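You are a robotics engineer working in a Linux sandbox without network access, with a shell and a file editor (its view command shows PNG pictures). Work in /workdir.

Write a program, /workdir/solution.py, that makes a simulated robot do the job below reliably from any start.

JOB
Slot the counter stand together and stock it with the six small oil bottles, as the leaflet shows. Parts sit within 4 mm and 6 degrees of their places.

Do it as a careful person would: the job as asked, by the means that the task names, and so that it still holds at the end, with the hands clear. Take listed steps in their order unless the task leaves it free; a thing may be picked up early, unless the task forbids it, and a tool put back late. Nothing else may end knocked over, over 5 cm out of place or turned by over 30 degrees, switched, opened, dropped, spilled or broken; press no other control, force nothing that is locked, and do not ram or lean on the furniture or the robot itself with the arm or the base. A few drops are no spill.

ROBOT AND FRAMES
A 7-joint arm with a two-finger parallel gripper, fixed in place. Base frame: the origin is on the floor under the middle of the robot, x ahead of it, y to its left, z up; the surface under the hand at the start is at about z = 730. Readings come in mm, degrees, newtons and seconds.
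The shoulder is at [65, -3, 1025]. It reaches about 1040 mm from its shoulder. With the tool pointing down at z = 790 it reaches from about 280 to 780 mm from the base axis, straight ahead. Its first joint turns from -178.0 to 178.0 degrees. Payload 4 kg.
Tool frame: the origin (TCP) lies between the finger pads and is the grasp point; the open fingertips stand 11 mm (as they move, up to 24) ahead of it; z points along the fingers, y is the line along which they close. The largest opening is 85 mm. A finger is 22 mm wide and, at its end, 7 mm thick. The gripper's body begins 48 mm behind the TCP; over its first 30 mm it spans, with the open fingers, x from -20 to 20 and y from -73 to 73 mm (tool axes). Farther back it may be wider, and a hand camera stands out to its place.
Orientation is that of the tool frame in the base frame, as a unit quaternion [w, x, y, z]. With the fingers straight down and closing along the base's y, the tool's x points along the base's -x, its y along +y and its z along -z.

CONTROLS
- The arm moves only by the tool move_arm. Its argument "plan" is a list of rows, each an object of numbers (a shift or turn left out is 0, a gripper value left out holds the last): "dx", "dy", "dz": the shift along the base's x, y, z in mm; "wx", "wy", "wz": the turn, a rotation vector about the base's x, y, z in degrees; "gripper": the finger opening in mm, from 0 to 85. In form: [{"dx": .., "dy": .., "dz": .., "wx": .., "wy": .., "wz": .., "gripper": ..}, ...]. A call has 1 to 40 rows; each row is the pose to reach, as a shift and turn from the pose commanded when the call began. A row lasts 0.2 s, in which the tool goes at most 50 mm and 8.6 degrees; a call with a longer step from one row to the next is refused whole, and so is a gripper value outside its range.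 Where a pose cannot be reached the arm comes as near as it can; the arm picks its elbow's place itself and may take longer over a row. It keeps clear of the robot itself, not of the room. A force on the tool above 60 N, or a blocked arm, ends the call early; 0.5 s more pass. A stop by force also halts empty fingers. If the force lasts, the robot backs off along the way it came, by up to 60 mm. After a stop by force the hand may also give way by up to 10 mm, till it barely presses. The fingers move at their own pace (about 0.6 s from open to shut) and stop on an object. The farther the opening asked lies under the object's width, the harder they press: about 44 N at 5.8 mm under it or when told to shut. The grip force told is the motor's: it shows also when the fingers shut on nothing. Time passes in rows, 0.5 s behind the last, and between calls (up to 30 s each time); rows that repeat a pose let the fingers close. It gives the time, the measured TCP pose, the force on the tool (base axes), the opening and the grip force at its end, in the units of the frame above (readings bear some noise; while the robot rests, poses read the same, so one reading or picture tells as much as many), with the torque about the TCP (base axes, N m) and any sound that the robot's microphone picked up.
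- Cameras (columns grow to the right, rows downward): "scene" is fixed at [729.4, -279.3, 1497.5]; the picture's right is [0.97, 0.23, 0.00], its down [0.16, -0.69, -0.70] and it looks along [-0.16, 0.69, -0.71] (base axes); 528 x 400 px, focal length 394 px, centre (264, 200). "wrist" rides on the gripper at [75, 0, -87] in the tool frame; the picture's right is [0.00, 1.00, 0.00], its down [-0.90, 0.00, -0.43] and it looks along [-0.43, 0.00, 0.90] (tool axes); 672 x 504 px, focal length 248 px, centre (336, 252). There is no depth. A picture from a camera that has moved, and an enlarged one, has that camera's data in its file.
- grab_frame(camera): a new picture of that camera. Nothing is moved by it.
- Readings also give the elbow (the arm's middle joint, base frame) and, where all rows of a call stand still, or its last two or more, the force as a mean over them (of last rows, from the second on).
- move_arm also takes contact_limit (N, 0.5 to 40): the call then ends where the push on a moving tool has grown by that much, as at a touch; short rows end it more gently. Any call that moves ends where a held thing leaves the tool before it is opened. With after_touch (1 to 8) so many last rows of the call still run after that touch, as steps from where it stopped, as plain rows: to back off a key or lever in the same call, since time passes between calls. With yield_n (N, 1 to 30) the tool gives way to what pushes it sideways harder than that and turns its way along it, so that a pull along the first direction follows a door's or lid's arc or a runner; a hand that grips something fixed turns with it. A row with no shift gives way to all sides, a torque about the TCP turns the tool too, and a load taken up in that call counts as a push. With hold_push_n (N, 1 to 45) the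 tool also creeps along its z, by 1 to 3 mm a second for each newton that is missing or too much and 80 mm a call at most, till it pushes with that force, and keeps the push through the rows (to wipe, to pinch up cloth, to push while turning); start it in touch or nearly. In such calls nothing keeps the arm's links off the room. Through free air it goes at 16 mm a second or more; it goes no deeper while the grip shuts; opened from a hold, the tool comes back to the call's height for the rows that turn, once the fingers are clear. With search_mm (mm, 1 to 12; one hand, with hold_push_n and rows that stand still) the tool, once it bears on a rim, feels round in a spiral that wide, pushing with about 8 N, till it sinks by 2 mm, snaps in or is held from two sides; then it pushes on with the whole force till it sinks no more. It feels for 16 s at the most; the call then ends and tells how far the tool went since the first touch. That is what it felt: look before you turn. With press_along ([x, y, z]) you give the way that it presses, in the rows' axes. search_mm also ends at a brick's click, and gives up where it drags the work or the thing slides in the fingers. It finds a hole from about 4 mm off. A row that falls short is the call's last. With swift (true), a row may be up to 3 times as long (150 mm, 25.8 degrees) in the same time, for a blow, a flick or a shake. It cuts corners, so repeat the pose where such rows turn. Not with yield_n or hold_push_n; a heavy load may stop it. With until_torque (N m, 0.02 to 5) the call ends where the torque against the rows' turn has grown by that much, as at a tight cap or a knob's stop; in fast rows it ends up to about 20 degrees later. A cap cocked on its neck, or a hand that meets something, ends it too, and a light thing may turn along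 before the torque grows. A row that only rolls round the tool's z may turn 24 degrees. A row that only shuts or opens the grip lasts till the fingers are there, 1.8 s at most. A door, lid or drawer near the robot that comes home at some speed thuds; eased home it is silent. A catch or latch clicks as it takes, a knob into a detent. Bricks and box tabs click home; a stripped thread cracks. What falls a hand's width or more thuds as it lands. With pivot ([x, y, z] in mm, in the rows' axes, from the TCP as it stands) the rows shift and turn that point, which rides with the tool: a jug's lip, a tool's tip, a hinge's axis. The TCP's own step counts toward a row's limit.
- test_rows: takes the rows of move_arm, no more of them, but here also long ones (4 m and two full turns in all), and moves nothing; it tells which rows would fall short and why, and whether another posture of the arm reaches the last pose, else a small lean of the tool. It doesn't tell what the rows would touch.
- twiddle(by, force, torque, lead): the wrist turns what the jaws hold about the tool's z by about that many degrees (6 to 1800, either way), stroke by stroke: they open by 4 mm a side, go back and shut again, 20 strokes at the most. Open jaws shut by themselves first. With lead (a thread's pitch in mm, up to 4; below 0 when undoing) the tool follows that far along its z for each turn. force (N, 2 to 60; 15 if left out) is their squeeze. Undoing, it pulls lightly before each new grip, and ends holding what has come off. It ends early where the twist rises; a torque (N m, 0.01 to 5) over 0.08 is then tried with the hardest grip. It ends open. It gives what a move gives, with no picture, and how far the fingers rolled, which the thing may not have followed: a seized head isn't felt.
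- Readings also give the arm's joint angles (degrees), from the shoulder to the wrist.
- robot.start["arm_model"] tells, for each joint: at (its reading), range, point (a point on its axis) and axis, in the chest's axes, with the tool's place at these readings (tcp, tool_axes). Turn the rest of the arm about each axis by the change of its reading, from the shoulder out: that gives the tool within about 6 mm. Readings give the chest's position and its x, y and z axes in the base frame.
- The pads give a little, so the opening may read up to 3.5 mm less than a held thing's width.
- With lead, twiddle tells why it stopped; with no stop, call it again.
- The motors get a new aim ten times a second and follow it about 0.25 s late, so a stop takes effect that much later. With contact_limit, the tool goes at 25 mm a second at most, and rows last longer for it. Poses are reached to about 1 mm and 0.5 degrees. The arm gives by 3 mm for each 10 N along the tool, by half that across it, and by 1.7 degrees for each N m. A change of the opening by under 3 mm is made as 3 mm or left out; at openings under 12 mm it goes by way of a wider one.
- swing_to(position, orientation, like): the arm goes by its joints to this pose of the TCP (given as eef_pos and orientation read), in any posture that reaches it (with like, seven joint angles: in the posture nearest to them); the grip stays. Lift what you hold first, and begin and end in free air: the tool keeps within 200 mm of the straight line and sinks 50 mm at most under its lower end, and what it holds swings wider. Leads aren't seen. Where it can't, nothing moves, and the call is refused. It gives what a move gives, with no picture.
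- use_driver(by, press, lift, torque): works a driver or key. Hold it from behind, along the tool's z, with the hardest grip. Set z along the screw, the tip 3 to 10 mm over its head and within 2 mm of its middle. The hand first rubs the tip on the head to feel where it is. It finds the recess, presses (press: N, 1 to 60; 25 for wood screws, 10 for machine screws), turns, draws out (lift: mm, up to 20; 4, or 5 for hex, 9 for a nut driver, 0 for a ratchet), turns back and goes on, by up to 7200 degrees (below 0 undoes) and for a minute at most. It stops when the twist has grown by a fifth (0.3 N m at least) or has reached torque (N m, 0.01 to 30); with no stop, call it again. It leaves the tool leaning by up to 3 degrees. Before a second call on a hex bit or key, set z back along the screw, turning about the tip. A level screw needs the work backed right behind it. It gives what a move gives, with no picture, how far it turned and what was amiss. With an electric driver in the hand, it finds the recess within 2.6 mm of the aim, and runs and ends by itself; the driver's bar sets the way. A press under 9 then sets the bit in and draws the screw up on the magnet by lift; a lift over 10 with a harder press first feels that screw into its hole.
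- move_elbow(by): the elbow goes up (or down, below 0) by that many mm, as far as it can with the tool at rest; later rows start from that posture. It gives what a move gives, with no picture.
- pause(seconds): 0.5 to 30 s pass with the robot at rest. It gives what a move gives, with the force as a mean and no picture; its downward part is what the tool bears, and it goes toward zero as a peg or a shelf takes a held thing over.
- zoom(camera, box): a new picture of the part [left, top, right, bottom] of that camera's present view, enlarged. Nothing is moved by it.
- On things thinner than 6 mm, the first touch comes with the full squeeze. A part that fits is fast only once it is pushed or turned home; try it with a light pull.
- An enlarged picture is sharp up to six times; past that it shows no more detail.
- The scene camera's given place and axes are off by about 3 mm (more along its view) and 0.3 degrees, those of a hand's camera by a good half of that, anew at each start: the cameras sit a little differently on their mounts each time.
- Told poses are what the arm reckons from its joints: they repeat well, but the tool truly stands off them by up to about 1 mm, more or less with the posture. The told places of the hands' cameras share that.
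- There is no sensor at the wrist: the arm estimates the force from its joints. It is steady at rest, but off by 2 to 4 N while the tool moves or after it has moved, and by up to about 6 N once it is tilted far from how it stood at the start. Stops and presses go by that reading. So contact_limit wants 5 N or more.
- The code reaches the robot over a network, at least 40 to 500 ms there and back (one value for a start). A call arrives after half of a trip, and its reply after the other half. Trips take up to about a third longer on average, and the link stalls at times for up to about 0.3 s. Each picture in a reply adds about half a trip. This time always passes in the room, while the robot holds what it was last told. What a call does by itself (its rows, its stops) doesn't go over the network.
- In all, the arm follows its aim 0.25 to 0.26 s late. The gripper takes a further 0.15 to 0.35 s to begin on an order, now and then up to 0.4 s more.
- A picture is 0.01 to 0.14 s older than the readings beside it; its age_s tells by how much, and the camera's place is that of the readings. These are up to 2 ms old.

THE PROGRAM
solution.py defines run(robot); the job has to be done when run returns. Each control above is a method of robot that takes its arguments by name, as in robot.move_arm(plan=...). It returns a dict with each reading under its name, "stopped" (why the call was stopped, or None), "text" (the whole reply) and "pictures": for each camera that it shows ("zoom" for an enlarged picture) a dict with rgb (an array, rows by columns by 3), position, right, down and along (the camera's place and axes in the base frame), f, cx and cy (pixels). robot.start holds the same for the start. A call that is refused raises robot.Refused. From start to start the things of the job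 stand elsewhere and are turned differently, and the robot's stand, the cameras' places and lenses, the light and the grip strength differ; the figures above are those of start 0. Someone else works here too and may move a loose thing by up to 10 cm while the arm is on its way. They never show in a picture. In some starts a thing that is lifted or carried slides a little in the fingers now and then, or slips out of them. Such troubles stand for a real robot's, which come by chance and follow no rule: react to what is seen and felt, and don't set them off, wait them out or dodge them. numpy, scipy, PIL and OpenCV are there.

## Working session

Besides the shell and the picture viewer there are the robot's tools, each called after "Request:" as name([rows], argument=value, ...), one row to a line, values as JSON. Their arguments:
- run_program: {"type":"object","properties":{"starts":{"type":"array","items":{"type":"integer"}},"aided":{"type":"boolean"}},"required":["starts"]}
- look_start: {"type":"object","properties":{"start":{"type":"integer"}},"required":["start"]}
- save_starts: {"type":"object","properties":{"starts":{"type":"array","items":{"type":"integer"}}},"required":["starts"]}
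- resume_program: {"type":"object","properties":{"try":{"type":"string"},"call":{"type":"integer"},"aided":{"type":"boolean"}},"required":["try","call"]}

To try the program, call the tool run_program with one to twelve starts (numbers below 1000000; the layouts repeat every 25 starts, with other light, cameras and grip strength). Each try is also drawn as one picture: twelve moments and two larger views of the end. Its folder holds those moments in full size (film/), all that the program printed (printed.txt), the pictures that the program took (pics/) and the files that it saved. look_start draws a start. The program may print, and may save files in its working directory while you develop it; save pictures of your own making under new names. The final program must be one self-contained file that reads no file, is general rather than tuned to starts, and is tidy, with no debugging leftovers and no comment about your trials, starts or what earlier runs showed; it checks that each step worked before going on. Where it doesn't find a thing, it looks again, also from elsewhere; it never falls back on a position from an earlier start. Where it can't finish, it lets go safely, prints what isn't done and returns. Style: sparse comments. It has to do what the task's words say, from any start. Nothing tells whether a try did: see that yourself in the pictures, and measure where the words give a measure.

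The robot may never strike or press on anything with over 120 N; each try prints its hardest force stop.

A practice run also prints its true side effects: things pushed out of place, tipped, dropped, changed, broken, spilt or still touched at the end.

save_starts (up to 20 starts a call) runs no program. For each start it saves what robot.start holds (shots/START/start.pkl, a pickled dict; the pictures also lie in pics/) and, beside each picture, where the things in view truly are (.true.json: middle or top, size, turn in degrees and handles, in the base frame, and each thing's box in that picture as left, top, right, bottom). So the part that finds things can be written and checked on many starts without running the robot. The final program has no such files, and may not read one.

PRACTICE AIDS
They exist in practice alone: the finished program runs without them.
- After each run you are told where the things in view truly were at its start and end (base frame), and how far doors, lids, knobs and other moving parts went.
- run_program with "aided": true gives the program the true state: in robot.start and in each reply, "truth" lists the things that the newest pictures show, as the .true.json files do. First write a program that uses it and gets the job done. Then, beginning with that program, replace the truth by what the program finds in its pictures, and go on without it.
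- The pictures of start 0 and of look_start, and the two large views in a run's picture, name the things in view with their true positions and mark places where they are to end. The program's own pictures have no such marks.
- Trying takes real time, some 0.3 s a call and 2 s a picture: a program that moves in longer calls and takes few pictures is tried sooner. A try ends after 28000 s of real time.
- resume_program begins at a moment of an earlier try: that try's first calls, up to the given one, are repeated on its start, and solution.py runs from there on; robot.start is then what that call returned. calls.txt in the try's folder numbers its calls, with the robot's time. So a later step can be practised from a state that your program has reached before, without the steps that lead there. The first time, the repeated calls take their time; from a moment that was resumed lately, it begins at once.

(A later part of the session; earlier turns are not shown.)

```bash
cd /workdir && cat dev/c_vision.py dev/d_arm.py
```

```text
# ---------------------------------------------------------------- pictures

def tints(rgb):
    """Log ratios of red to green and green to blue, and log brightness."""
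    v = np.log(rgb + 8.)
    return np.stack([v[..., 0] - v[..., 1], v[..., 1] - v[..., 2], v.mean(-1)], -1)


def table_tint(rgb):
    t = tints(np.asarray(rgb, np.float32)[::4, ::4]).reshape(-1, 3)
    wood = (t[:, 0] > -.05) & (t[:, 0] < .3) & (t[:, 1] > .13) & (t[:, 1] < .6) & (t[:, 2] > 4.3)
    return np.median(t[wood] if wood.sum() > 200 else t, axis=0)


def likeness(rgb, colour, wood):
    """How well pixels match a colour (0 to 1), judged against the table's wood."""
    def ramp(v, zero, one):
        return np.clip((v - zero) / (one - zero), 0, 1)
    rg, gb, light = np.moveaxis(tints(rgb) - wood.astype(np.float32), -1, 0)
    name = COLOURS[colour]
    if name == 'red':
        return ramp(rg, .18, .32) * ramp(gb, .12, .0)
    if name == 'blue':
        return ramp(gb, -.24, -.34) * ramp(rg, -.04, -.12)
    if name == 'green':
        return ramp(rg, -.1, -.2) * ramp(gb, -.2, -.08)
    if name == 'yellow':
        return ramp(gb, .1, .28) * ramp(rg, -.08, 0) * ramp(rg, .35, .25)
    if name == 'white':
        return ramp(gb, -.08, -.14) * ramp(light, -.6, -.3) * ramp(rg, .03, -.03) * ramp(rg, -.24, -.16)
    if name == 'black':
        return ramp(light, -.35, -.6) * ramp(rg, .05, -.01) * ramp(rg, -.24, -.16) * ramp(gb, .02, -.08)
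    return ramp(light, -.1, -.3) * ramp(gb, .06, -.01) * ramp(rg, -.09, -.03) * ramp(rg, .3, .2)


class View:
    """One picture with the pose of its camera (x right, y down, z along)."""

    def __init__(self, picture, wood):
        u, _, vt = np.linalg.svd(np.array([picture[k] for k in ('right', 'down', 'along')], float).T)
        self.told = np.eye(4)
        self.told[:3, :3], self.told[:3, 3] = u @ vt, picture['position']
        self.pose = self.told
        self.f, self.centre = picture['f'], np.array([picture['cx'], picture['cy']]) - .5
        self.rgb = np.asarray(picture['rgb'], np.float32)
        self.wood = wood
        self.hand = []

    def project(self, points, pose=None):
        pose = self.pose if pose is None else pose
        q = (np.asarray(points, float) - pose[:3, 3]) @ pose[:3, :3]
        return q[..., :2] / np.maximum(q[..., 2:], 1.) * self.f + self.centre

    def shows(self, pixels, margin=0):
        h, w = self.rgb.shape[:2]
        return np.all((pixels >= margin) & (pixels <= (w - 1 - margin, h - 1 - margin)), axis=-1)

    def cover(self, bodies):
        """A mask of the pixels that (boxes, pose) pairs cover."""
        mask = np.zeros(self.rgb.shape[:2], np.uint8)
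        for boxes, pose in bodies:
            for box in boxes:
                outline = self.project(apply(pose, corners(box))).clip(-9999, 9999)
                cv2.fillConvexPoly(mask, cv2.convexHull(outline.round().astype(np.int32)), 1)
        return cv2.dilate(mask, np.ones((5, 5), np.uint8)) > 0


def hidden(points, eye, pose, boxes, grow):
    """Which points the boxes of a body at `pose` hide from the eye."""
    T = inv(pose)
    p = apply(T, points)[:, None]
    d = apply(T, eye) - p
    d[np.abs(d) < 1e-9] = 1e-9
    a, b = (boxes[:, 0::2] - grow - p) / d, (boxes[:, 1::2] + grow - p) / d
    enter, leave = np.minimum(a, b).max(2), np.maximum(a, b).min(2)
    return ((enter < leave) & (leave > 0) & (enter < 1)).any(1)


def limbs(shape, eye):
    """The edges along which the round stretches of a shape meet the eye."""
    out = []
    for radius, low, high in shape.rounds:
        if norm(eye[:2]) > 1.3 * radius:
            for way in (1, -1):
                a = np.arctan2(eye[1], eye[0]) + way * np.arccos(radius / norm(eye[:2]))
                n = np.array([np.cos(a), np.sin(a), 0.])
                ahead = .3 * way * np.array([n[1], -n[0], 0.])
                out += edge(n * radius + (0, 0, low), n * radius + (0, 0, high), n + ahead, n - ahead, 2.)
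    return out


class Edges:
    """The edges of a shape that a view should show, with the contrast found across each."""

    def __init__(self, view, shape, pose, reach, others=()):
        self.view = view
        eye = apply(inv(pose), view.pose[:3, 3])
        points, tangents, n1, n2, colours = shape.points, shape.tangents, shape.n1, shape.n2, shape.colours
        extra = limbs(shape, eye)
        if extra:
            points, tangents, n1, n2 = (np.vstack([a, b]) for a, b in zip((points, tangents, n1, n2), zip(*extra)))
            colours = np.full(len(points), shape.colour)
        distance = norm(eye - points, axis=1)
        f1, f2 = ((n * (eye - points)).sum(1) / distance for n in (n1, n2))
        world = apply(pose, points)
        pixels = view.project(world)
        keep = (np.maximum(f1, f2) > .03) & view.shows(pixels, 4)
        keep[keep] = ~hidden(points[keep], eye, np.eye(4), shape.boxes, -.3)
        for boxes, place in [*view.hand, *others]:
            keep[keep] = ~hidden(world[keep], view.pose[:3, 3], place, boxes, .3)
        self.points, self.pixels, self.scale = points[keep], pixels[keep], view.f / distance[keep]
        self.count = len(self.points)
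        if not self.count:
            return
        along = view.project(apply(pose, self.points + tangents[keep] * .1)) - self.pixels
        along /= norm(along, axis=1)[:, None] + 1e-9
        self.normals = along[:, ::-1] * (1, -1)
        front = np.where((f1 > f2)[:, None], n2, n1) + .01 * (n1 + n2)
        outward = view.project(apply(pose, self.points + front[keep] * .1)) - self.pixels
        self.normals *= np.where((outward * self.normals).sum(1) < 0, -1, 1)[:, None]
        self.outline = np.minimum(f1, f2)[keep] < 0
        self.half = int(min(200, reach * self.scale.max() + 6))
        lines = self.pixels[:, None] + np.arange(-self.half, self.half + 1)[:, None] * self.normals[:, None]
        rgb = 0
        for t in (-2, -1, 0, 1, 2):
            at = (lines + t * along[:, None]).astype(np.float32)
            rgb += cv2.remap(view.rgb, at[..., 0], at[..., 1], cv2.INTER_LINEAR, borderMode=cv2.BORDER_REPLICATE) / 5
        self.slope = norm(ndimage.gaussian_filter1d(rgb, 1.1, axis=1, order=1), axis=2)
        self.slope[~view.shows(lines)] = 0
        own = np.zeros_like(self.slope)
        for colour in np.unique(colours[keep]):
            rows = colours[keep] == colour
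            own[rows] = likeness(rgb[rows], colour, view.wood)
        within = np.maximum(np.roll(own, 2, axis=1), np.roll(own, 4, axis=1))
        within = np.where(self.outline[:, None], within, np.maximum(within, np.roll(own, -3, axis=1)))
        s = self.slope
        peak = (s > np.roll(s, 1, axis=1)) & (s >= np.roll(s, -1, axis=1))
        self.merit = peak * s ** 2 / (s ** 2 + (1 + .025 * rgb.mean(2)) ** 2) * (.25 + .75 * within)

    def offsets(self, pose, camera=None):
        """How far each sample moves across its edge, in pixels."""
        return ((self.view.project(apply(pose, self.points), camera) - self.pixels) * self.normals).sum(1)

    def match(self, pose, gate):
        """The likeliest contrast peak within `gate` mm of each sample: its offset and merit."""
        s, rows = self.slope, np.arange(self.count)
        away = np.arange(-self.half, self.half + 1) - self.offsets(pose)[:, None]
        merit = self.merit * np.clip(1 - (away / np.maximum(gate * self.scale, 1.8)[:, None]) ** 2, 0, 1)
        k = merit.argmax(1).clip(1, s.shape[1] - 2)
        a, b, c = s[rows, k - 1], s[rows, k], s[rows, k + 1]
        offset = k - self.half + np.clip(.5 * (a - c) / np.minimum(a - 2 * b + c, -1e-6), -.5, .5)
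        return offset, self.merit[rows, k] * (merit[rows, k] > 0)

    def noise(self):
        return np.hypot(.3, .15 * self.scale)


def fit(views, shape, pose, spread, others=(), pivot=None):
    """Shift and turn a shape, by up to `spread` in its own axes, till its edges lie on those in the views.

    Gives the pose and the share of the outline that the pictures bear out.
    """
    spread = np.array(spread, float)
    free = np.flatnonzero(spread)
    centre = frame(*(shape.middle if pivot is None else pivot))
    radius = norm(shape.high - shape.low) / 2
    travel = spread * np.r_[1, 1, 1, [np.radians(radius)] * 3]

    def moved(x):
        v = np.zeros(6)
        v[free] = x * spread[free]
        return pose @ centre @ twist(v) @ inv(centre)

    def edges(x, reach):
        sets = [Edges(view, shape, moved(x), reach, others) for view in views]
        return [e for e in sets if e.count]

    def slopes(sets, x):
        steps = [moved(x + .01 * d) for d in np.eye(len(free))]
        return [np.stack([e.offsets(T) - e.offsets(moved(x)) for T in steps], 1) / .01 for e in sets]

    x, share = np.zeros(len(free)), 1.
    widest = np.argsort(-travel[free])[:3]
    while share * travel.max() > 1.5:
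        sets = edges(x, share * norm(travel[free][widest]))
        tries = np.zeros((15 ** len(widest), len(free)))
        tries[:, widest] = list(itertools.product(np.linspace(-share, share, 15), repeat=len(widest)))
        score = -.02 * ((x + tries) ** 2).sum(1)
        for e, J in zip(sets, slopes(sets, x)):
            rows = np.arange(0, e.count, 1 + e.count // 350)
            blur = max(1., share * travel.max() / 14 * np.median(e.scale))
            near = ndimage.maximum_filter1d(e.merit[rows], 1 + 2 * int(blur * .7), axis=1)
            near = ndimage.gaussian_filter1d(near, blur * .7, axis=1)
            k = (tries @ J[rows].T + e.half + .5).astype(int).clip(0, 2 * e.half)
            score += near[np.arange(len(rows)), k].mean(1) * e.count / sum(s.count for s in sets)
        x, share = x + tries[score.argmax()], share / 4
    for gate in (1.5, .9, .6):
        sets = edges(x, gate)
        if sum(e.count for e in sets) < 20:
            return pose, 0.
        found = [e.match(moved(x), gate) for e in sets]
        noise = np.concatenate([e.noise() for e in sets])
        J = np.vstack(slopes(sets, x)) / noise[:, None]
        miss, merit = np.concatenate([f[0] for f in found]) / noise, np.concatenate([f[1] for f in found])
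        step = np.zeros(len(free))
        for _ in range(6):
            weight = merit / (1 + (miss - J @ step) ** 2 / 2)
            step = np.linalg.solve((J.T * weight) @ J + 20 * np.eye(len(free)), (J.T * weight) @ miss - 20 * x)
        x = x + step
    outline = np.concatenate([e.outline for e in sets])
    held_up = (merit > .35) & (np.abs(miss - J @ step) < 3)
    return moved(x), float(held_up[outline].sum() / max(outline.sum(), 20))


def candidates(views, shape, rest, around, radius, others=(), count=8):
    """Poses, best first, at which the colours in the views suit a shape that lies as `rest` does."""
    maps = []
    for view in views:
        like = cv2.GaussianBlur(likeness(view.rgb, shape.colour, view.wood), (0, 0), .8)
        like[view.cover([*view.hand, *others])] = np.nan
        maps.append(np.pad(like, 1, constant_values=np.nan))

    def seen(points):
        total, looks = np.zeros(points.shape[:-1]), np.zeros(points.shape[:-1])
        for view, like in zip(views, maps):
            k = (view.project(points) + 1.5).astype(int)
            value = like[k[..., 1].clip(0, like.shape[0] - 1), k[..., 0].clip(0, like.shape[1] - 1)]
            total += np.nan_to_num(value)
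            looks += ~np.isnan(value)
        return total, looks

    inside, outside = apply(rest, shape.inside), apply(rest, shape.outside)
    anchor = inside[0] * (1, 1, 0)
    steps = np.arange(-radius, radius + 1, 6. if shape is FOOT else 3.)
    spots = np.array(np.meshgrid(around[0] + steps, around[1] + steps, [0.])).reshape(3, -1).T
    total, looks = seen(spots + (0, 0, inside[0, 2]))
    spots = spots[total > .45 * np.maximum(looks, 1)]
    upright = rest[2, 2] > .9
    turn = 1 if shape.rounds and upright else 180 if upright and shape is not PANEL else 360
    scored = []
    for yaw in np.arange(0, turn, 3.):
        R = frame(yaw=yaw)
        rim = apply(R, inside[[len(inside) // 2, -1]] - anchor)
        total, looks = seen(spots[:, None] + rim)
        at = spots[total.sum(1) >= .3 * looks.sum(1)]
        on, on_looks = seen(at[:, None] + apply(R, inside - anchor))
        off, off_looks = seen(at[:, None] + apply(R, outside - anchor))
        score = (on / (on_looks + .15)).mean(1) - (off.sum(1) + .3) / (off_looks.sum(1) + 1)
        scored.append(np.c_[score, at - apply(R, anchor), np.full(len(at), yaw)])
    scored = np.vstack(scored)
    scored = scored[scored[:, 0] > .15]
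    out = []
    while len(scored) and len(out) < count:
        score, x, y, _, yaw = scored[scored[:, 0].argmax()]
        out.append((score, frame(x, y, 0, yaw) @ rest))
        apart = np.abs((scored[:, 4] - yaw + turn / 2) % turn - turn / 2)
        scored = scored[(norm(scored[:, 1:3] - (x, y), axis=1) > 18) | (apart > 12)]
    return out



# ---------------------------------------------------------------- arm

SHOULDER = np.array([60., 0., 1025.])
UPPER_ARM, FOREARM, HAND, STRETCH = 421., 314., 309.5, 724.
MOUNT = frame(75, 0, -87, pitch=-25.5) @ frame(yaw=90)
TABLE, RACKED, OVERHEAD = 730., 742., 965.
GIVE = .65


class Trouble(Exception):
    pass


class Slipped(Trouble):
    pass


def bearing(T):
    return np.degrees(np.arctan2(T[1, 3] - SHOULDER[1], T[0, 3] - SHOULDER[0]))


def station(radius, angle, z, turn=0., lean=0.):
    """A tool pose by its distance and bearing from the shoulder."""
    x, y, _ = SHOULDER + apply(frame(yaw=angle), (radius, 0, 0))
    return tool_at(x, y, z, angle + turn, lean)


def heading(tool):
    return np.degrees(np.arctan2(tool[0, 1], -tool[1, 1]))


def slack(tool):
    """About how many mm the arm has to spare at a tool pose; below 0 where it cannot take it."""
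    wrist = apply(tool, (0, 0, -HAND)) - SHOULDER
    d, out = norm(wrist), wrist[:2] / norm(wrist[:2])
    inner = np.arccos(np.clip((FOREARM ** 2 + d * d - UPPER_ARM ** 2) / (2 * FOREARM * d), -1, 1))
    rise = np.arcsin(wrist[2] / d) - inner
    bend = np.degrees(np.arccos(np.clip(np.r_[out * np.cos(rise), np.sin(rise)] @ tool[:3, 2], -1, 1)))
    roll = wrap(heading(tool) - np.degrees(np.arctan2(out[1], out[0])))
    return min(STRETCH - d, d - 275, 4 * (113 - bend), 4 * (152 - abs(roll)))


def within_reach(tool):
    """The pose, drawn toward the robot as far as the arm's length asks."""
    wrist = apply(tool, (0, 0, -HAND)) - SHOULDER
    over = 1 - np.sqrt(max((STRETCH + 2) ** 2 - wrist[2] ** 2, 0)) / norm(wrist[:2])
    return shifted(tool, *(-max(over, 0) * wrist[:2]))


class Arm:
    """Moves the tool. Its pose is kept in step with the told pose of the wrist camera."""

    def __init__(self, robot):
        self.robot, self.offset = robot, np.zeros(3)
        self.note(robot.start)
        self.aim = self.pose

    def note(self, reply):
        w, x, y, z = reply['orientation']
        self.pose = frame(*(reply['eef_pos'] + self.offset))
        self.pose[:3, :3] = Rotation.from_quat([x, y, z, w]).as_matrix()
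        self.width, self.roll = reply['gripper_width'], reply['joint angles'][6]
        self.force, self.resting = np.array(reply['force']), False
        self.reply = reply  #dbg
        return reply.get('stopped')

    def rest(self):
        if not self.resting:
            self.note(self.robot.pause(seconds=.5))
            self.resting = True

    def adopt(self, pose):
        change = pose[:3, 3] - self.pose[:3, 3]
        self.offset, self.aim, self.pose = self.offset + change, shifted(self.aim, *change), pose

    def path(self, goal, step, turn=7.):
        """Poses from here to the goal, turning the way that the last joint has room for."""
        start = self.aim
        roll = self.roll + wrap(heading(start) - bearing(start) - self.roll)
        swing = wrap(heading(goal) - bearing(goal)) - roll + wrap(bearing(goal) - bearing(start))
        tilt = untwist(inv(start) @ frame(yaw=-swing) @ goal)[3:]
        shift = goal[:3, 3] - start[:3, 3]
        n = int(max(norm(shift) / step, (abs(swing) + norm(tilt)) / turn)) + 1
        poses = []
        for t in np.linspace(0, 1, n + 1)[1:]:
            T = frame(yaw=t * swing) @ start @ twist(np.r_[0, 0, 0, t * tilt])
            T[:3, 3] = start[:3, 3] + t * shift
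            poses.append(T)
        return poses

    def follow(self, poses, **options):
        """Run through the poses; tells why the arm stopped early, if it did."""
        while poses:
            rows = [np.r_[T[:3, 3] - self.aim[:3, 3], untwist(T @ inv(self.aim))[3:]] for T in poses[:40]]
            rows = list(itertools.takewhile(lambda row: norm(row[3:]) < 150, rows))
            plan = [dict(zip(('dx', 'dy', 'dz', 'wx', 'wy', 'wz'), map(float, row))) for row in rows]
            stopped = self.note(self.robot.move_arm(plan=plan, **options))
            self.aim, poses = poses[len(rows) - 1], poses[len(rows):]
            miss = untwist(inv(self.aim) @ self.pose)
            log('      miss', self.pose[:3, 3] - self.aim[:3, 3], untwist(self.pose @ inv(self.aim))[3:], 'F', self.force, stopped or '')  #dbg
            if stopped or not options and (norm(miss[:3]) > 4 or norm(miss[3:]) > 2):
                self.aim = self.pose
            elif not options:
                self.aim = self.aim @ twist(.15 * miss)
            if stopped and 'left the tool' in stopped:
                raise Slipped('a part slipped out of the fingers')
            if stopped:
                return stopped

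    def go(self, goal, step=30.):
        stopped = self.follow([within_reach(T) for T in self.path(goal, step)])
        if stopped:
            raise Trouble(f'the arm was stopped: {stopped}')

    def feel(self, goal, step, limit=8.):
        """Move till the goal or a touch; tells whether there was a touch."""
        return bool(self.follow(self.path(goal, step, step), contact_limit=limit))

    def fingers(self, opening):
        self.note(self.robot.move_arm(plan=[{'gripper': float(opening)}]))
```

```bash
cd /workdir && cat dev/e_job.py
```

```text
# ---------------------------------------------------------------- the plan

class Seat:
    """A part's place in the stand (x along the shelves, y to the back), how deep it goes in, and how hard."""

    def __init__(self, shape, x, y, z, depth, push, yaw=0., dodge=0.):
        self.shape, self.depth, self.push, self.dodge = shape, depth, push, dodge
        self.pose = frame(x, y, FOOT_HEIGHT - TAB + z, yaw)
        self.hover = shifted(self.pose, y=-dodge, z=depth + 14)


STEPS = [*(Seat(PANEL, x, 0, 0, TAB, 16, yaw=90) for x in (-SPAN, SPAN)),
         Seat(BRACE, 0, 39, 29, 45, 20),
         Seat(SHELF, 0, -39, 26, 38, 14, dodge=8), Seat(SHELF, 0, 39, 68, 38, 14, dodge=8),
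         Seat(GREEN_RAIL, 0, 0, 86, 26, 20), Seat(YELLOW_RAIL, 0, -78, 44, 26, 20),
         *(Seat(GREEN_BOTTLE, x, 39, 74, 6, 6) for x in POCKETS),
         *(Seat(YELLOW_BOTTLE, x, -39, 32, 6, 6) for x in POCKETS),
         Seat(SIGN, 0, 78, 181, 26, 20)]
KIT = ((PANEL, RACKED), (SIGN, RACKED), (BRACE, RACKED), (GREEN_RAIL, RACKED), (YELLOW_RAIL, RACKED),
       (SHELF, TABLE), (GREEN_BOTTLE, TABLE), (YELLOW_BOTTLE, TABLE))


def grips(shape):
    """Ways to hold a part, best first: how little each is liked, and the tool's pose in the part's frame."""
    def hold(x, tips, side, lean):
        a = np.radians(lean)
        z = tips + fingertip(shape.thickness) * np.cos(a) + 11 * abs(np.sin(a))
        return frame(yaw=side) @ tool_at(x, 0, z, 0, lean)
    if shape is PANEL:
        ways = [(abs(lean - 26) / 8, hold(2, 55, 0, lean)) for lean in (26, 34)]
    elif shape is SHELF:
        ways = [(abs(lean - 6) / 6, hold(0, 2, side, lean)) for side in (0, 180) for lean in (-6, 0, 6)]
    elif shape.rounds:
        ways = [(abs(lean - 15) / 10, hold(-16 * np.sin(np.radians(lean)), 100, side, lean))
                for side in range(0, 360, 15) for lean in (5, 15, 25, 33, 40, 46)]
    else:
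        ways = [(abs(lean - 16) / 8 + tips / 12, hold(8, tips, side, lean))
                for side in (0, 180) for lean in (8, 16, 24) for tips in (4, 10, 15)]
    return sorted(ways, key=lambda way: way[0])


def turns(shape):
    """Turns about the upright that leave a part looking the same."""
    return [frame(yaw=yaw) for yaw in range(0, 360, 15 if shape.rounds else 360 if shape is PANEL else 180)]


def settings(seat, grip, base, margin=0.):
    """The turns of a seat at which the arm reaches it with this grip, best first."""
    out = []
    for turn in turns(seat.shape):
        tools = [base @ pose @ turn @ grip for pose in (seat.pose, seat.hover)]
        spare = min(map(slack, tools))
        if spare > margin:
            askew = abs(wrap(heading(tools[0]) - yaw_of(base) - 90)) / 60 if seat.shape.rounds else 0
            out.append((max(0, 15 - spare) / 15 + askew, turn))
    return sorted(out, key=lambda option: option[0])


def workable(base, margin):
    """Whether the arm reaches every seat of a stand at this pose."""
    return all(settings(seat, grips(seat.shape)[0][1], base, margin) for seat in STEPS if not seat.shape.rounds)


def room(tool, width, things, rises=(0, 12, 30, 60, 100)):
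    """The least gap, up to 12 mm, that the hand leaves to things as it comes down to a pose."""
    near = [t for t in things if norm(apply(t.pose, t.shape.middle)[:2] - tool[:2, 3]) < 330]
    return min((gap(body(round(width)), within_reach(shifted(tool, z=rise)), t.shape, t.pose, 12.)
                for t in near for rise in rises), default=12.)


@functools.lru_cache(None)
def body(width):
    return Body(width)


class Thing:
    def __init__(self, shape, pose):
        self.shape, self.pose = shape, pose


# ---------------------------------------------------------------- the job

class Job:
    def __init__(self, robot):
        self.robot, self.arm = robot, Arm(robot)
        self.wide = robot.start['pictures']['wrist']
        self.wood = table_tint(self.wide['rgb'])
        self.lens, self.level = np.eye(4), 0.
        self.base, self.loose, self.racks = None, [], []
        self.done = {}
        self.held = self.grip = None

    # ---- what is where

    def built(self, but=None):
        return [Thing(seat.shape, self.base @ pose) for seat, pose in self.done.items() if seat is not but]

    def surroundings(self, but=None):
        stand = [] if self.base is None else [Thing(FOOT, self.base)] + self.built(but)
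        return [thing for thing in self.loose + self.racks if thing is not but] + stand

    def screens(self, but=None):
        """What may hide a part from the camera."""
        return [(t.shape.boxes, t.pose) for t in self.surroundings(but) if t.shape is not FOOT]

    def target(self, seat):
        """A seat's pose in the stand, following the parts that bear it as they really stand."""
        x, y, z = seat.pose[:3, 3]
        if seat.shape.rounds:
            bearers = [(s, (x, y, z)) for s in self.done if s.shape is SHELF and s.pose[1, 3] == y]
        else:
            bearers = [(s, (s.pose[0, 3], y, z + 15)) for s in self.done if s.shape is PANEL]
        if seat.shape is PANEL or not bearers:
            return seat.pose
        moves = np.array([apply(self.done[s] @ inv(s.pose), p) - p for s, p in bearers])
        log('  bearers', *moves)  #dbg
        skew = np.degrees((moves[-1, 1] - moves[0, 1]) / (2 * SPAN))
        return shifted(seat.pose, *moves.mean(0)[:2]) @ frame(yaw=skew)

    # ---- looking

    def picture(self, around=None):
        """A wrist picture, enlarged around some points if these are given."""
        self.arm.rest()
        if around is None:
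            picture = self.robot.grab_frame(camera='wrist')['pictures']['wrist']
        else:
            size = np.array(self.wide['rgb'].shape[1::-1])
            q = apply(inv(self.arm.pose @ MOUNT @ self.lens), around)
            pixels = q[:, :2] / np.maximum(q[:, 2:], 1) * self.wide['f'] + (self.wide['cx'], self.wide['cy'])
            low, high = (pixels.min(0) - 14).clip(0, size), (pixels.max(0) + 14).clip(0, size)
            span = np.ceil(np.clip(((high - low) / size).max(), .25, 1) * 168) / 168 * size
            corner = np.round((low + high - span) / 2).clip(0, size - span)
            box = [int(round(v)) for v in (*corner, *(corner + span))]
            picture = self.robot.zoom(camera='wrist', box=box)['pictures']['zoom']
        view = View(picture, self.wood)
        self.arm.adopt(view.told @ inv(MOUNT))
        view.pose = view.told @ self.lens
        view.hand = [(body(round(self.held.thickness if self.held else self.arm.width)).front, self.arm.pose)]
        keep(self, view)  #dbg
        return view

    def tour(self, stations, around=None):
        views = []
        for pose in stations:
            self.travel(within_reach(pose))
            views.append(self.picture(around))
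        return views

    def detect(self, views, shape, z, around, radius, count=1, but=None):
        """Up to `count` poses of a part that stands at height z where nothing else is known to be."""
        screens, found = self.screens(but), []
        for score, guess in candidates(views, shape, frame(z=z + self.level), around, radius, screens, count + 5):
            pose, support = fit(views, shape, guess, (10, 10, 0, 0, 0, 0 if shape.rounds else 4), screens)
            if support > .3 and score + support > .8:
                found.append((score + support, pose))
        taken = [t for t in self.surroundings(but) if t.shape is not RACK]
        poses = []
        for merit, pose in sorted(found, key=lambda f: -f[0]):
            if len(poses) < count and all(gap(shape, pose, t.shape, t.pose) > -1.5 for t in taken):
                poses.append(pose)
                taken.append(Thing(shape, pose))
                log('  found', shape.name, round(merit, 2), pose[:2, 3], round(yaw_of(pose)), off(self, shape, pose))  #dbg
        return poses

    def calibrate(self):
        """Find how the camera really sits on the hand, from views of the foot."""
        radius, angle = min(norm(self.base[:2, 3] - SHOULDER[:2]), 620), bearing(self.base)
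        views = self.tour([station(radius + lean, angle, 1005, turn, lean)
                           for turn, lean in ((135, 0), (45, 0), (0, 25), (-45, 0), (-135, 0))],
                          apply(self.base, FOOT.wire))
        screens = self.screens()
        start, x = fit(views, FOOT, self.base, (10, 10, 0, 0, 0, 3), screens)[0], np.zeros(10)

        def foot(x):
            return start @ frame(*x[6:])

        def misses(x):
            return np.concatenate([(e.offsets(foot(x), e.view.told @ twist(x[:6])) - offset) * merit
                                   for e, offset, merit in found] + [x * (.3, .3, .3, 3, 3, 3, 0, 0, .3, 0)])

        for gate in (6, 4, 2, 1, .8):
            sets = [Edges(view, FOOT, foot(x), gate, screens) for view in views]
            found = [(e, *e.match(foot(x), gate)) for e in sets if e.count]
            x = least_squares(misses, x, loss='soft_l1', f_scale=.5).x
            for view in views:
                view.pose = view.told @ twist(x[:6])
        support = fit(views, FOOT, foot(x), (1, 1, 0, 0, 0, .3), screens)[1]
        log('lens', x, support)  #dbg
        if support > .55:
            self.lens, self.base = twist(x[:6]), foot(x)
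            self.level = self.base[2, 3] - TABLE
        return support > .55

    def find_foot(self):
        scene = self.robot.start['pictures']['scene']
        eye, along = np.array(scene['position']), np.array(scene['along'])
        angle = bearing(frame(*(eye + along * (TABLE - eye[2]) / along[2])))
        for shift in (0, -40, 40, 0):
            self.base = None
            views = self.tour([station(560, angle + shift + a, 1090, lean=15) for a in (20, -20)])
            self.wood = table_tint(np.vstack([view.rgb for view in views]))
            for self.base in self.detect(views, FOOT, TABLE, station(560, angle + shift, 0)[:2, 3], 420):
                if self.calibrate():
                    if abs(wrap(yaw_of(self.base) + 90 - bearing(self.base))) > 90:
                        self.base = self.base @ frame(yaw=180)
                    return
        raise Trouble('the foot was not found')

    def take_stock(self):
        """Find all the parts that are not yet in the stand."""
        angle, views = bearing(self.base), []
        self.loose = []
        for fan in ([(560, -34, 15), (700, -20, 32), (560, 0, 15), (700, 20, 32), (560, 34, 15)],
                    [(620, 50, 25), (420, 22, 10), (420, -22, 10), (620, -50, 25)]):
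            views += self.tour([station(r, angle + a, 1090, lean=lean) for r, a, lean in fan])
            missing = 0
            for shape, z in KIT:
                count = sum(s.shape is shape for s in STEPS if s not in self.done)
                count -= sum(t.shape is shape for t in self.loose)
                if count:
                    poses = self.detect(views, shape, z, self.base[:2, 3], 600, count)
                    self.loose += [Thing(shape, pose) for pose in poses]
                    missing += count - len(poses)
            if not missing:
                break
        self.racks = self.racks or [Thing(RACK, shifted(t.pose, z=TABLE - RACKED))
                                    for t in self.loose if t.shape in (BRACE, SIGN)]

    def look_around(self, pose):
        radius = norm(pose[:2, 3] - SHOULDER[:2])
        return self.tour([station(np.clip(radius - 60, 380, 720), bearing(pose) + a, 1060, lean=radius / 28)
                          for a in (-8, 8)])

    def find_again(self, thing):
        """Look for a part that is no longer where it was."""
        self.loose.remove(thing)
        views = self.look_around(thing.pose)
        log('AGAIN', thing.shape.name, thing.pose[:3, 3], truth(self, thing.shape))  #dbg
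        poses = self.detect(views, thing.shape, dict(KIT)[thing.shape], thing.pose[:2, 3], 160)
        self.loose += [Thing(thing.shape, pose) for pose in poses]

    def sight(self, thing, spread):
        """Look at a part from where the hand is; tells whether it is still there."""
        shape = thing.shape
        view = self.picture(apply(thing.pose, shape.wire))
        pose, support = fit([view], shape, thing.pose, (spread, spread, 0, 0, 0, 0 if shape.rounds else spread / 2.5),
                            self.screens(thing))
        log('  sight', untwist(inv(thing.pose) @ pose), round(support, 2), off(self, shape, pose))  #dbg
        mark(view, shape, pose, self.screens(thing))  #dbg
        if support > .55:
            thing.pose = pose
        return support > .55

    def sight_stand(self, views, spread, screens=()):
        """Correct the stand's pose from pictures; tells whether they show it."""
        whole = Shape.joined([(FOOT, np.eye(4))] + [(s.shape, T) for s, T in self.done.items() if not s.shape.rounds])
        screens = [*screens, *((t.shape.boxes, t.pose) for t in self.loose + self.built() if t.shape.rounds)]
        base, support = fit(views, whole, self.base, (spread, spread, 0, 0, 0, spread / 3), screens)
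        log('  stand', untwist(inv(self.base) @ base), round(support, 2))  #dbg
        mark(views[0], whole, base, screens)  #dbg
        if support > .45:
            self.base = base
        return support > .45

    def inspect(self, seats, sides=(0,)):
        """Look at the stand from the front and measure where some of its parts sit."""
        stations = []
        for x in sides:
            options = [self.base @ tool_at(x, -back, z, 90, lean)
                       for back, z, lean in ((160, 290, 38), (110, 310, 28), (50, 340, 18), (20, 340, 8))]
            stations.append(max(options, key=lambda tool: min(slack(tool), 10)))
        views = self.tour(stations, np.vstack([apply(t.pose, t.shape.wire) for t in [Thing(FOOT, self.base)] + self.built()]))
        if not self.sight_stand(views, 8):
            return False
        self.base = fit(views, FOOT, self.base, (3, 3, 0, 0, 0, 1), self.screens())[0]
        seen = True
        for seat in seats:
            shape = seat.shape
            spread = ((1, 2, 3, 2, 1, .5) if shape is PANEL else (2, 1.5, 5, 2, 2, .5) if shape is SHELF else
                      (2, 2, 5, 3, 3, 0) if shape.rounds else (4, .7, 5, 1, 2, .3))
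            pose, support = fit(views, shape, self.base @ self.done[seat], spread, self.screens(seat), (0, 0, 8))
            log('  sits', shape.name, untwist(inv(self.base @ seat.pose) @ pose), round(support, 2))  #dbg
            mark(views[0], shape, pose, self.screens(seat))  #dbg
            if support > .4:
                self.done[seat] = inv(self.base) @ pose
            seen &= support > .4
        return seen

    def sight_held(self):
        """See where the part sits in the fingers."""
        shape, arm = self.held, self.arm
        points = apply(self.grip, shape.points)
        pixels = apply(inv(MOUNT), points)
        rows = pixels[:, 1] / pixels[:, 2]
        shown = ~hidden(points, MOUNT[:3, 3], self.grip, shape.boxes, -.3) & (pixels[:, 2] > 0) & (rows > -1) & (rows < .3)
        middle = (rows[shown].min() + rows[shown].max()) / 2
        views = [self.picture(apply(arm.pose, points[shown & half])) for half in (rows < middle, rows >= middle)]
        part, pivot = arm.pose @ self.grip, apply(inv(self.grip), (0, 0, 12))
        turn = 0 if shape.rounds else 1
        pose, support = fit(views, shape, part, (8, 1.5, 8, 2 if shape.rounds else 1, 6, turn), pivot=pivot)
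        log('  in hand wide', untwist(inv(part @ frame(*pivot)) @ pose @ frame(*pivot)), round(support, 2), off(self, shape, part))  #dbg
        pose, support = fit(views, shape, part, (3, 1.5, 0, .5, 0, turn), pivot=pivot)
        log('  in hand', untwist(inv(part @ frame(*pivot)) @ pose @ frame(*pivot)), round(support, 2))  #dbg
        for v in views: mark(v, shape, pose)  #dbg
        self.grip = inv(arm.pose) @ pose

    # ---- moving

    def lowest(self, tool):
        points = body(round(self.arm.width)).wire
        if self.held:
            points = np.vstack([points, apply(self.grip, self.held.wire)])
        return apply(tool, points)[:, 2].min()

    def travel(self, goal):
        """Up, across above everything, and down."""
        def raised(tool):
            return shifted(tool, z=max(0., OVERHEAD - self.lowest(tool)))
        for pose in (raised(self.arm.aim), raised(goal), goal):
            if norm(untwist(inv(pose) @ self.arm.aim)) > 1:
                self.arm.go(pose)

    def choose_turn(self, seat, grip):
        best = None
        for cost, turn in settings(seat, grip, self.base):
            if best and cost > best[0]:
                break
            free = room(self.base @ seat.pose @ turn @ grip, seat.shape.opening, self.surroundings())
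            if free > 1.5 and (not best or cost + (12 - free) / 5 < best[0]):
                best = cost + (12 - free) / 5, turn
        return best

    def choose_grip(self, thing, seat):
        options = []
        for cost, grip in grips(thing.shape):
            tool = thing.pose @ grip
            spare = min(slack(tool), slack(shifted(tool, z=25)))
            if spare > 0:
                options.append((cost + max(0, 20 - spare) / 10 + abs(wrap(heading(tool) - bearing(tool))) / 120, grip))
        best = None
        for cost, grip in sorted(options, key=lambda option: option[0]):
            if best and cost > best[0]:
                break
            free = room(thing.pose @ grip, thing.shape.opening, self.surroundings(thing))
            turn = free > 1.5 and self.choose_turn(seat, grip)
            if turn and (not best or cost + (12 - free) / 5 + turn[0] < best[0]):
                best = cost + (12 - free) / 5 + turn[0], grip
        if not best:
            raise Trouble(f'no way to hold the {thing.shape.name}')
        return best[1]

    def draw_near(self):
        """Pull the foot toward the robot by its far edge, if the back of the stand would be out of reach."""
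        arm = self.arm
        for _ in range(3):
            if workable(self.base, 3):
                return
            options = []
            for side, half in ((90, 95), (270, 95), (0, 125), (180, 125)):
                rim = self.base @ frame(yaw=side) @ frame(half)
                for drift, length in itertools.product((0, -.2, .2), range(10, 160, 8)):
                    pull = rim[:3, :3] @ (-length, drift * length, 0)
                    if workable(shifted(self.base, *pull), 8):
                        free = min(gap(FOOT, shifted(self.base, *(pull * t)), thing.shape, thing.pose, 10.)
                                   for thing in self.loose + self.racks for t in (.3, .6, 1))
                        options.append((length + 20 * abs(drift) + 5 * (10 - free) + 999 * (free < 2), rim, pull))
                        if len(options) > 40:
                            break
            if not options:
                raise Trouble('the stand is out of reach')
            cost, rim, pull = min(options, key=lambda option: option[0])
            log('pull', cost, pull)  #dbg
            tool = max((rim @ tool_at(24, 0, 21, 0, lean) for lean in (20, 28, 36, 44)), key=lambda T: min(slack(T), 15))
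            arm.fingers(85)
            self.travel(shifted(tool, z=50))
            if self.sight_stand([self.picture()], 6) and not arm.feel(tool, 5):
                arm.feel(shifted(tool, *(pull - 14 * rim[:3, 0])), 5, 25)
                arm.go(shifted(arm.aim, *(10 * rim[:3, 0])), 5)
                self.base = shifted(self.base, *pull)
            self.inspect([])

    def pick(self, thing, seat):
        """Take a part; tells whether it is in the fingers."""
        shape, arm = thing.shape, self.arm
        grip = self.choose_grip(thing, seat)
        log('pick', shape.name, grip[:3, 3], 'lean', round(np.degrees(np.arccos(-grip[2, 2]))))  #dbg
        arm.fingers(shape.opening)
        self.travel(within_reach(shifted(thing.pose @ grip, z=shape.approach)))
        if not self.sight(thing, 8):
            return False
        arm.go(shifted(thing.pose @ grip, z=shape.approach - 6))
        if arm.feel(thing.pose @ grip, 4, 6) or not self.sight(thing, 3):
            log('  not there', arm.reply['stopped'])  #dbg
            return False
        if norm(untwist(inv(thing.pose @ grip) @ arm.pose)) > 1.5:
            arm.go(thing.pose @ grip, 2)
        arm.fingers(0)
        log('  width', arm.width, arm.force, arm.reply['grasp_force'])  #dbg
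        if not -3.8 < arm.width - shape.thickness < 2:
            arm.fingers(shape.opening)
            return False
        self.loose.remove(thing)
        self.held, self.grip = shape, inv(arm.pose) @ thing.pose
        self.sight_held()  #dbg
        arm.go(shifted(arm.aim, z=24), 6)
        return True

    def insert(self, seat):
        """Set the held part into its seat and push it home; tells whether it got there."""
        arm, shape = self.arm, self.held
        turn = self.choose_turn(seat, inv(self.grip))[1]
        target = self.target(seat)

        def tool(x=0., y=0., z=0.):
            return self.base @ shifted(target, x, y, z) @ turn @ inv(self.grip)

        def height():
            return (inv(self.base) @ arm.pose @ self.grip)[2, 3] - target[2, 3]

        self.travel(tool(y=-seat.dodge, z=seat.depth + 14))
        for x, y in ((0, 0), (0, 0), (.8, .8), (-.8, -.8), (.8, -.8), (-.8, .8)):
            arm.go(tool(y=-seat.dodge, z=seat.depth + 12), 8)
            self.sight_held()
            if not self.sight_stand([self.picture()], 5, [(shape.boxes, arm.pose @ self.grip)]):
                raise Trouble('the stand is not where it was')
            arm.go(tool(x, y, seat.depth + 5), 5)
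            for push in (seat.push, 1.8 * seat.push):
                arm.feel(tool(x, y, -3 - GIVE * push), 2.5, push)
                reached = height()
                log('  pushed', x, y, push, untwist(inv(self.base @ target @ turn) @ arm.pose @ self.grip), arm.force)  #dbg
                if reached < 2 or shape.rounds:
                    break
            if reached < 2:
                arm.go(tool(z=reached + .5), 3)
                return True
        return False

    def place(self, seat):
        arm, shape = self.arm, self.held
        if not self.insert(seat):
            raise Trouble(f'the {shape.name} does not go in')
        arm.fingers(shape.opening)
        self.held = None
        self.done[seat] = self.target(seat)
        arm.go(shifted(arm.aim, z=36), 9)
        self.inspect([s for s in self.done if s is seat or s.shape is PANEL and not shape.rounds])

    def work(self):
        self.find_foot()
        self.take_stock()
        self.draw_near()
        for seat in STEPS:
            for _ in range(5):
                if not any(t.shape is seat.shape for t in self.loose):
                    self.take_stock()
                thing = min((t for t in self.loose if t.shape is seat.shape), default=None,
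                            key=lambda t: norm(t.pose[:3, 3] - (self.base @ seat.pose)[:3, 3]))
                try:
                    if thing and self.pick(thing, seat):
                        self.place(seat)
                        break
                except Slipped:
                    thing = Thing(self.held, self.arm.pose @ self.grip)
                    log('SLIPPED', thing.shape.name, thing.pose[:3, 3], self.arm.reply['text'][:200].replace('\n', ' '))  #dbg
                    self.loose.append(thing)
                    self.held = None
                    self.arm.fingers(thing.shape.opening)
                if thing:
                    self.find_again(thing)
            else:
                raise Trouble(f'the {seat.shape.name} could not be taken')
        self.inspect(STEPS, (-90, 0, 90))


def run(robot):
    robot = Spy(robot)  #dbg
    job = Job(robot)
    try:
        job.work()
    except Trouble as trouble:
        print('Not done:', trouble)
    finally:  #dbg
        dump(job)  #dbg
```

```bash
cd /workdir && cat dev/z_dbg.py dev/exp.py dev/lg.sh dev/vw.py dev/lib.py dev/hd.py; ls runs runs/* | head -80; cat tab.py
```

```text
import pickle, time
np.set_printoptions(precision=2, suppress=True, linewidth=200)
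_LOG, _VIEWS, _MARKS, _TRUTH, _CALLS = [], [], [], [[]], []
_NAMES = {'stand foot': FOOT, 'side panel': PANEL, 'cross brace': BRACE, 'yellow price rail': YELLOW_RAIL,
          'green price rail': GREEN_RAIL, 'sign board': SIGN, 'bottle shelf': SHELF,
          'small palm oil bottle': YELLOW_BOTTLE, 'small coconut oil bottle': GREEN_BOTTLE}


def log(*a):
    _LOG.append(f'[{len(_VIEWS)}|{len(_CALLS)}] ' + ' '.join(str(x) for x in a))


def keep(job, view):
    _VIEWS.append((view, job.arm.reply.get('time'), job.held and job.held.name, job.grip, job.base))


def mark(view, shape, pose, others=()):
    i = [k for k, v in enumerate(_VIEWS) if v[0] is view][0]
    e = Edges(view, shape, pose, 1, others)
    _MARKS.append((i, shape.name, pose, e.pixels))


def truth(job, shape):
    return [(t['centre'], t['yaw'], t['tilt']) for t in _TRUTH[-1] if _NAMES.get(t['name']) is shape]


def off(job, shape, pose):
    d = [(np.array(c) - apply(pose, shape.middle), tilt) for c, yaw, tilt in truth(job, shape)]
    if not d:
        return ''
    e, tilt = min(d, key=lambda d: norm(d[0]))
    return f'err {(e @ pose[:3, :3]).round(1)} tilt {tilt}'


class Spy:
    def __init__(self, robot):
        self.robot, self.start, self.Refused = robot, robot.start, robot.Refused

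    def __getattr__(self, name):
        def call(**k):
            r = getattr(self.robot, name)(**k)
            _CALLS.append(name)
            if name in ('zoom', 'grab_frame'):
                _TRUTH.append(r.get('truth') or [])
            if 'sound' in r.get('text', '') or 'heard' in r.get('text', ''):
                log('   SOUND', [l for l in r['text'].splitlines() if 'sound' in l or 'heard' in l])
            return r
        return call


def dump(job):
    open('log.txt', 'w').write('\n'.join(_LOG) + '\n')
    V = [dict(rgb=cv2.imencode('.png', v.rgb.astype(np.uint8))[1], told=v.told, pose=v.pose, f=v.f, centre=v.centre, wood=v.wood, hand=v.hand,
              time=t, held=h, grip=g, base=b) for v, t, h, g, b in _VIEWS]
    pickle.dump((V, _MARKS), open('views.pkl', 'wb'))
    pickle.dump(_TRUTH[1:], open('truth.pkl', 'wb'))
    print('views', len(V), 'time', job.arm.reply.get('time'), 'cpu', round(time.process_time()))
# exp.py RUN VIEW body.py : experiment on the state of a saved view
import pickle,numpy as np,sys
V,M=pickle.load(open(f'/workdir/runs/{sys.argv[1]}/views.pkl','rb')); v=V[int(sys.argv[2])-1]
D='/workdir/dev/'
s=''.join(open(D+n).read() for n in ('a_geom.py','b_shapes.py','c_vision.py','d_arm.py','e_job.py','z_dbg.py'))
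g=v['grip'].tolist() if v['grip'] is not None else None
s+=f'''
def run(robot):
    base=np.array({v['base'].tolist()}); grip=np.array({g}); lens=np.array({(np.linalg.inv(v['told'])@v['pose']).tolist()})
    a=Arm(robot); a.rest(); pics=[]
    def shot():
        r=robot.grab_frame(camera='wrist'); w=View(r['pictures']['wrist'],np.array({v['wood'].tolist()})); a.adopt(w.told@inv(MOUNT)); w.pose=w.told@lens
        return [(t['name'][:5],t['centre'],t['tilt']) for t in r['truth'] if t['name'] in('stand foot','side panel','cross brace')]
    shot(); a.aim=a.pose
'''+''.join('    '+l for l in open(sys.argv[3]))
open('/workdir/solution.py','w').write(s)
#!/bin/bash
# lg.sh RUN [grep -E pattern]
for f in /workdir/runs/$1*/log.txt; do echo "== $f"; grep -v ' miss ' $f | grep -E "${2:-.}" | sed 's/  */ /g; s/\[ /[/g; s/ \]/]/g' | cut -c1-${3:-150}; done
import sys,pickle,cv2,numpy as np
exec(open('/workdir/dev/lib.py').read())
run=glob.glob('/workdir/runs/'+sys.argv[1]+'*')[0]; nc=int(sys.argv[2]); sc=float(sys.argv[3])
V,M=pickle.load(open(run+'/views.pkl','rb')); ims=[]
for a in sys.argv[4:]:
    i=int(a.rstrip('r'))-1; im=cv2.imdecode(V[i]['rgb'],1); im=cv2.resize(im,None,fx=sc,fy=sc,interpolation=cv2.INTER_AREA if sc<1 else cv2.INTER_CUBIC)
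    if not a.endswith('r'):
        for k,n,pose,px in M:
            if k==i:
                for p in px: cv2.circle(im,tuple(np.round(((p+.5)*sc-.5)*16).astype(int)),10,(0,255,255),-1,cv2.LINE_AA,4)
    cv2.putText(im,str(i+1),(3,14),0,.5,(255,0,255)); ims.append(im)
mont(ims,nc)
import sys,pickle,json,glob,os
from PIL import Image
def src(*names):
    return ''.join(open('/workdir/dev/'+n).read() for n in names)
def draw(view,items,sc=1):
    im=cv2.resize(view.rgb.astype(np.uint8),None,fx=sc,fy=sc,interpolation=cv2.INTER_CUBIC)
    for shape,pose in items:
        e=Edges(view,shape,pose,1)
        for p in e.pixels: cv2.circle(im,tuple(np.round(((p+.5)*sc-.5)*16).astype(int)),12,(255,0,255),-1,cv2.LINE_AA,4)
    return im
def mont(ims,nc,out='/tmp/m.png'):
    h=max(i.shape[0] for i in ims); w=max(i.shape[1] for i in ims)
    W=np.zeros((h*((len(ims)+nc-1)//nc),w*nc,3),np.uint8)
    for k,i in enumerate(ims):
        if i.ndim==2: i=np.dstack([i]*3)
        W[(k//nc)*h:(k//nc)*h+i.shape[0],(k%nc)*w:(k%nc)*w+i.shape[1]]=i
    Image.fromarray(W).save(out)
def loadpic(path):
    d=json.load(open(path.replace('.png','.json'))); d['rgb']=np.array(Image.open(path).convert('RGB')); return d
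def truth_items(tr):
    out=[]
    for t in tr:
        n=t['name']; c=t['centre']; z=t['foot_top_z'][0]
        m={'stand foot':FOOT,'side panel':PANEL,'cross brace':BRACE,'yellow price rail':YELLOW_RAIL,'green price rail':GREEN_RAIL,'sign board':SIGN,'bottle shelf':SHELF,'small palm oil bottle':YELLOW_BOTTLE,'small coconut oil bottle':GREEN_BOTTLE}.get(n)
        if m: out.append((m,frame(c[0],c[1],z,t['yaw']+(90 if m is PANEL else 0))))
    return out
exec(open('/workdir/dev/lib.py').read()); exec(src('a_geom.py','b_shapes.py','c_vision.py'))
import time
np.set_printoptions(precision=2,suppress=True,linewidth=170)
MOUNT=frame(75,0,-87,pitch=-25.5)@frame(yaw=90)
runs:
002_start0
003_start0
004_start0
005_start0
006_start0
007_start0
007_start1
007_start4
008_start1
009_start1
010_start1
011_start1
012_start1
013_start0
013_start2
013_start4
013_start7
014_start0

runs/002_start0:
calls.txt
film
film.png
pics
printed.txt
solution.py

runs/003_start0:
calls.txt
film
film.png
pics
printed.txt
solution.py

runs/004_start0:
calls.txt
film
film.png
pics
printed.txt
solution.py

runs/005_start0:
calls.txt
film
film.png
pics
printed.txt
solution.py

runs/006_start0:
calls.txt
film
film.png
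pics
printed.txt
solution.py

runs/007_start0:
calls.txt
film
film.png
log.pkl
pics
printed.txt
solution.py

runs/007_start1:
calls.txt
film
film.png
log.pkl
pics
printed.txt
solution.py

runs/007_start4:
calls.txt
import json,pickle,numpy as np,sys
for k in map(int,sys.argv[1:]):
    s=pickle.load(open(f'shots/{k}/start.pkl','rb'))
    T=json.load(open(f'shots/{k}/pics/000_scene.true.json'))['things']
    print('---',k,s['eef_pos'],s['orientation'],s['joint angles'],s['chest position'], np.round(s['pictures']['scene']['position']), round(s['pictures']['scene']['f']), round(s['pictures']['wrist']['f']))
    print('; '.join(f"{t['name'].replace('small ','').replace(' oil bottle','').replace(' price','')} {int(t['centre'][0])},{int(t['centre'][1])},{int(t['centre'][2])} {int(t['yaw'])}" for t in T))
```

View /workdir/start0/pics/000_scene.png

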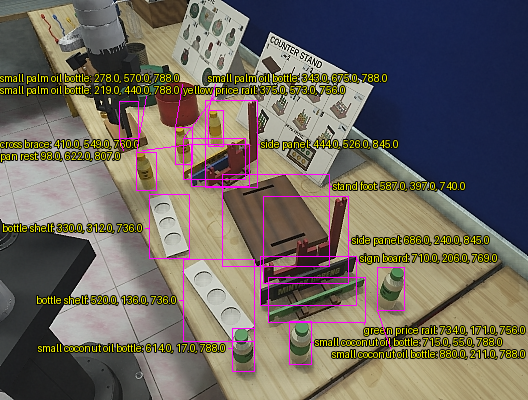

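View /workdir/runs/013_start2/film.png

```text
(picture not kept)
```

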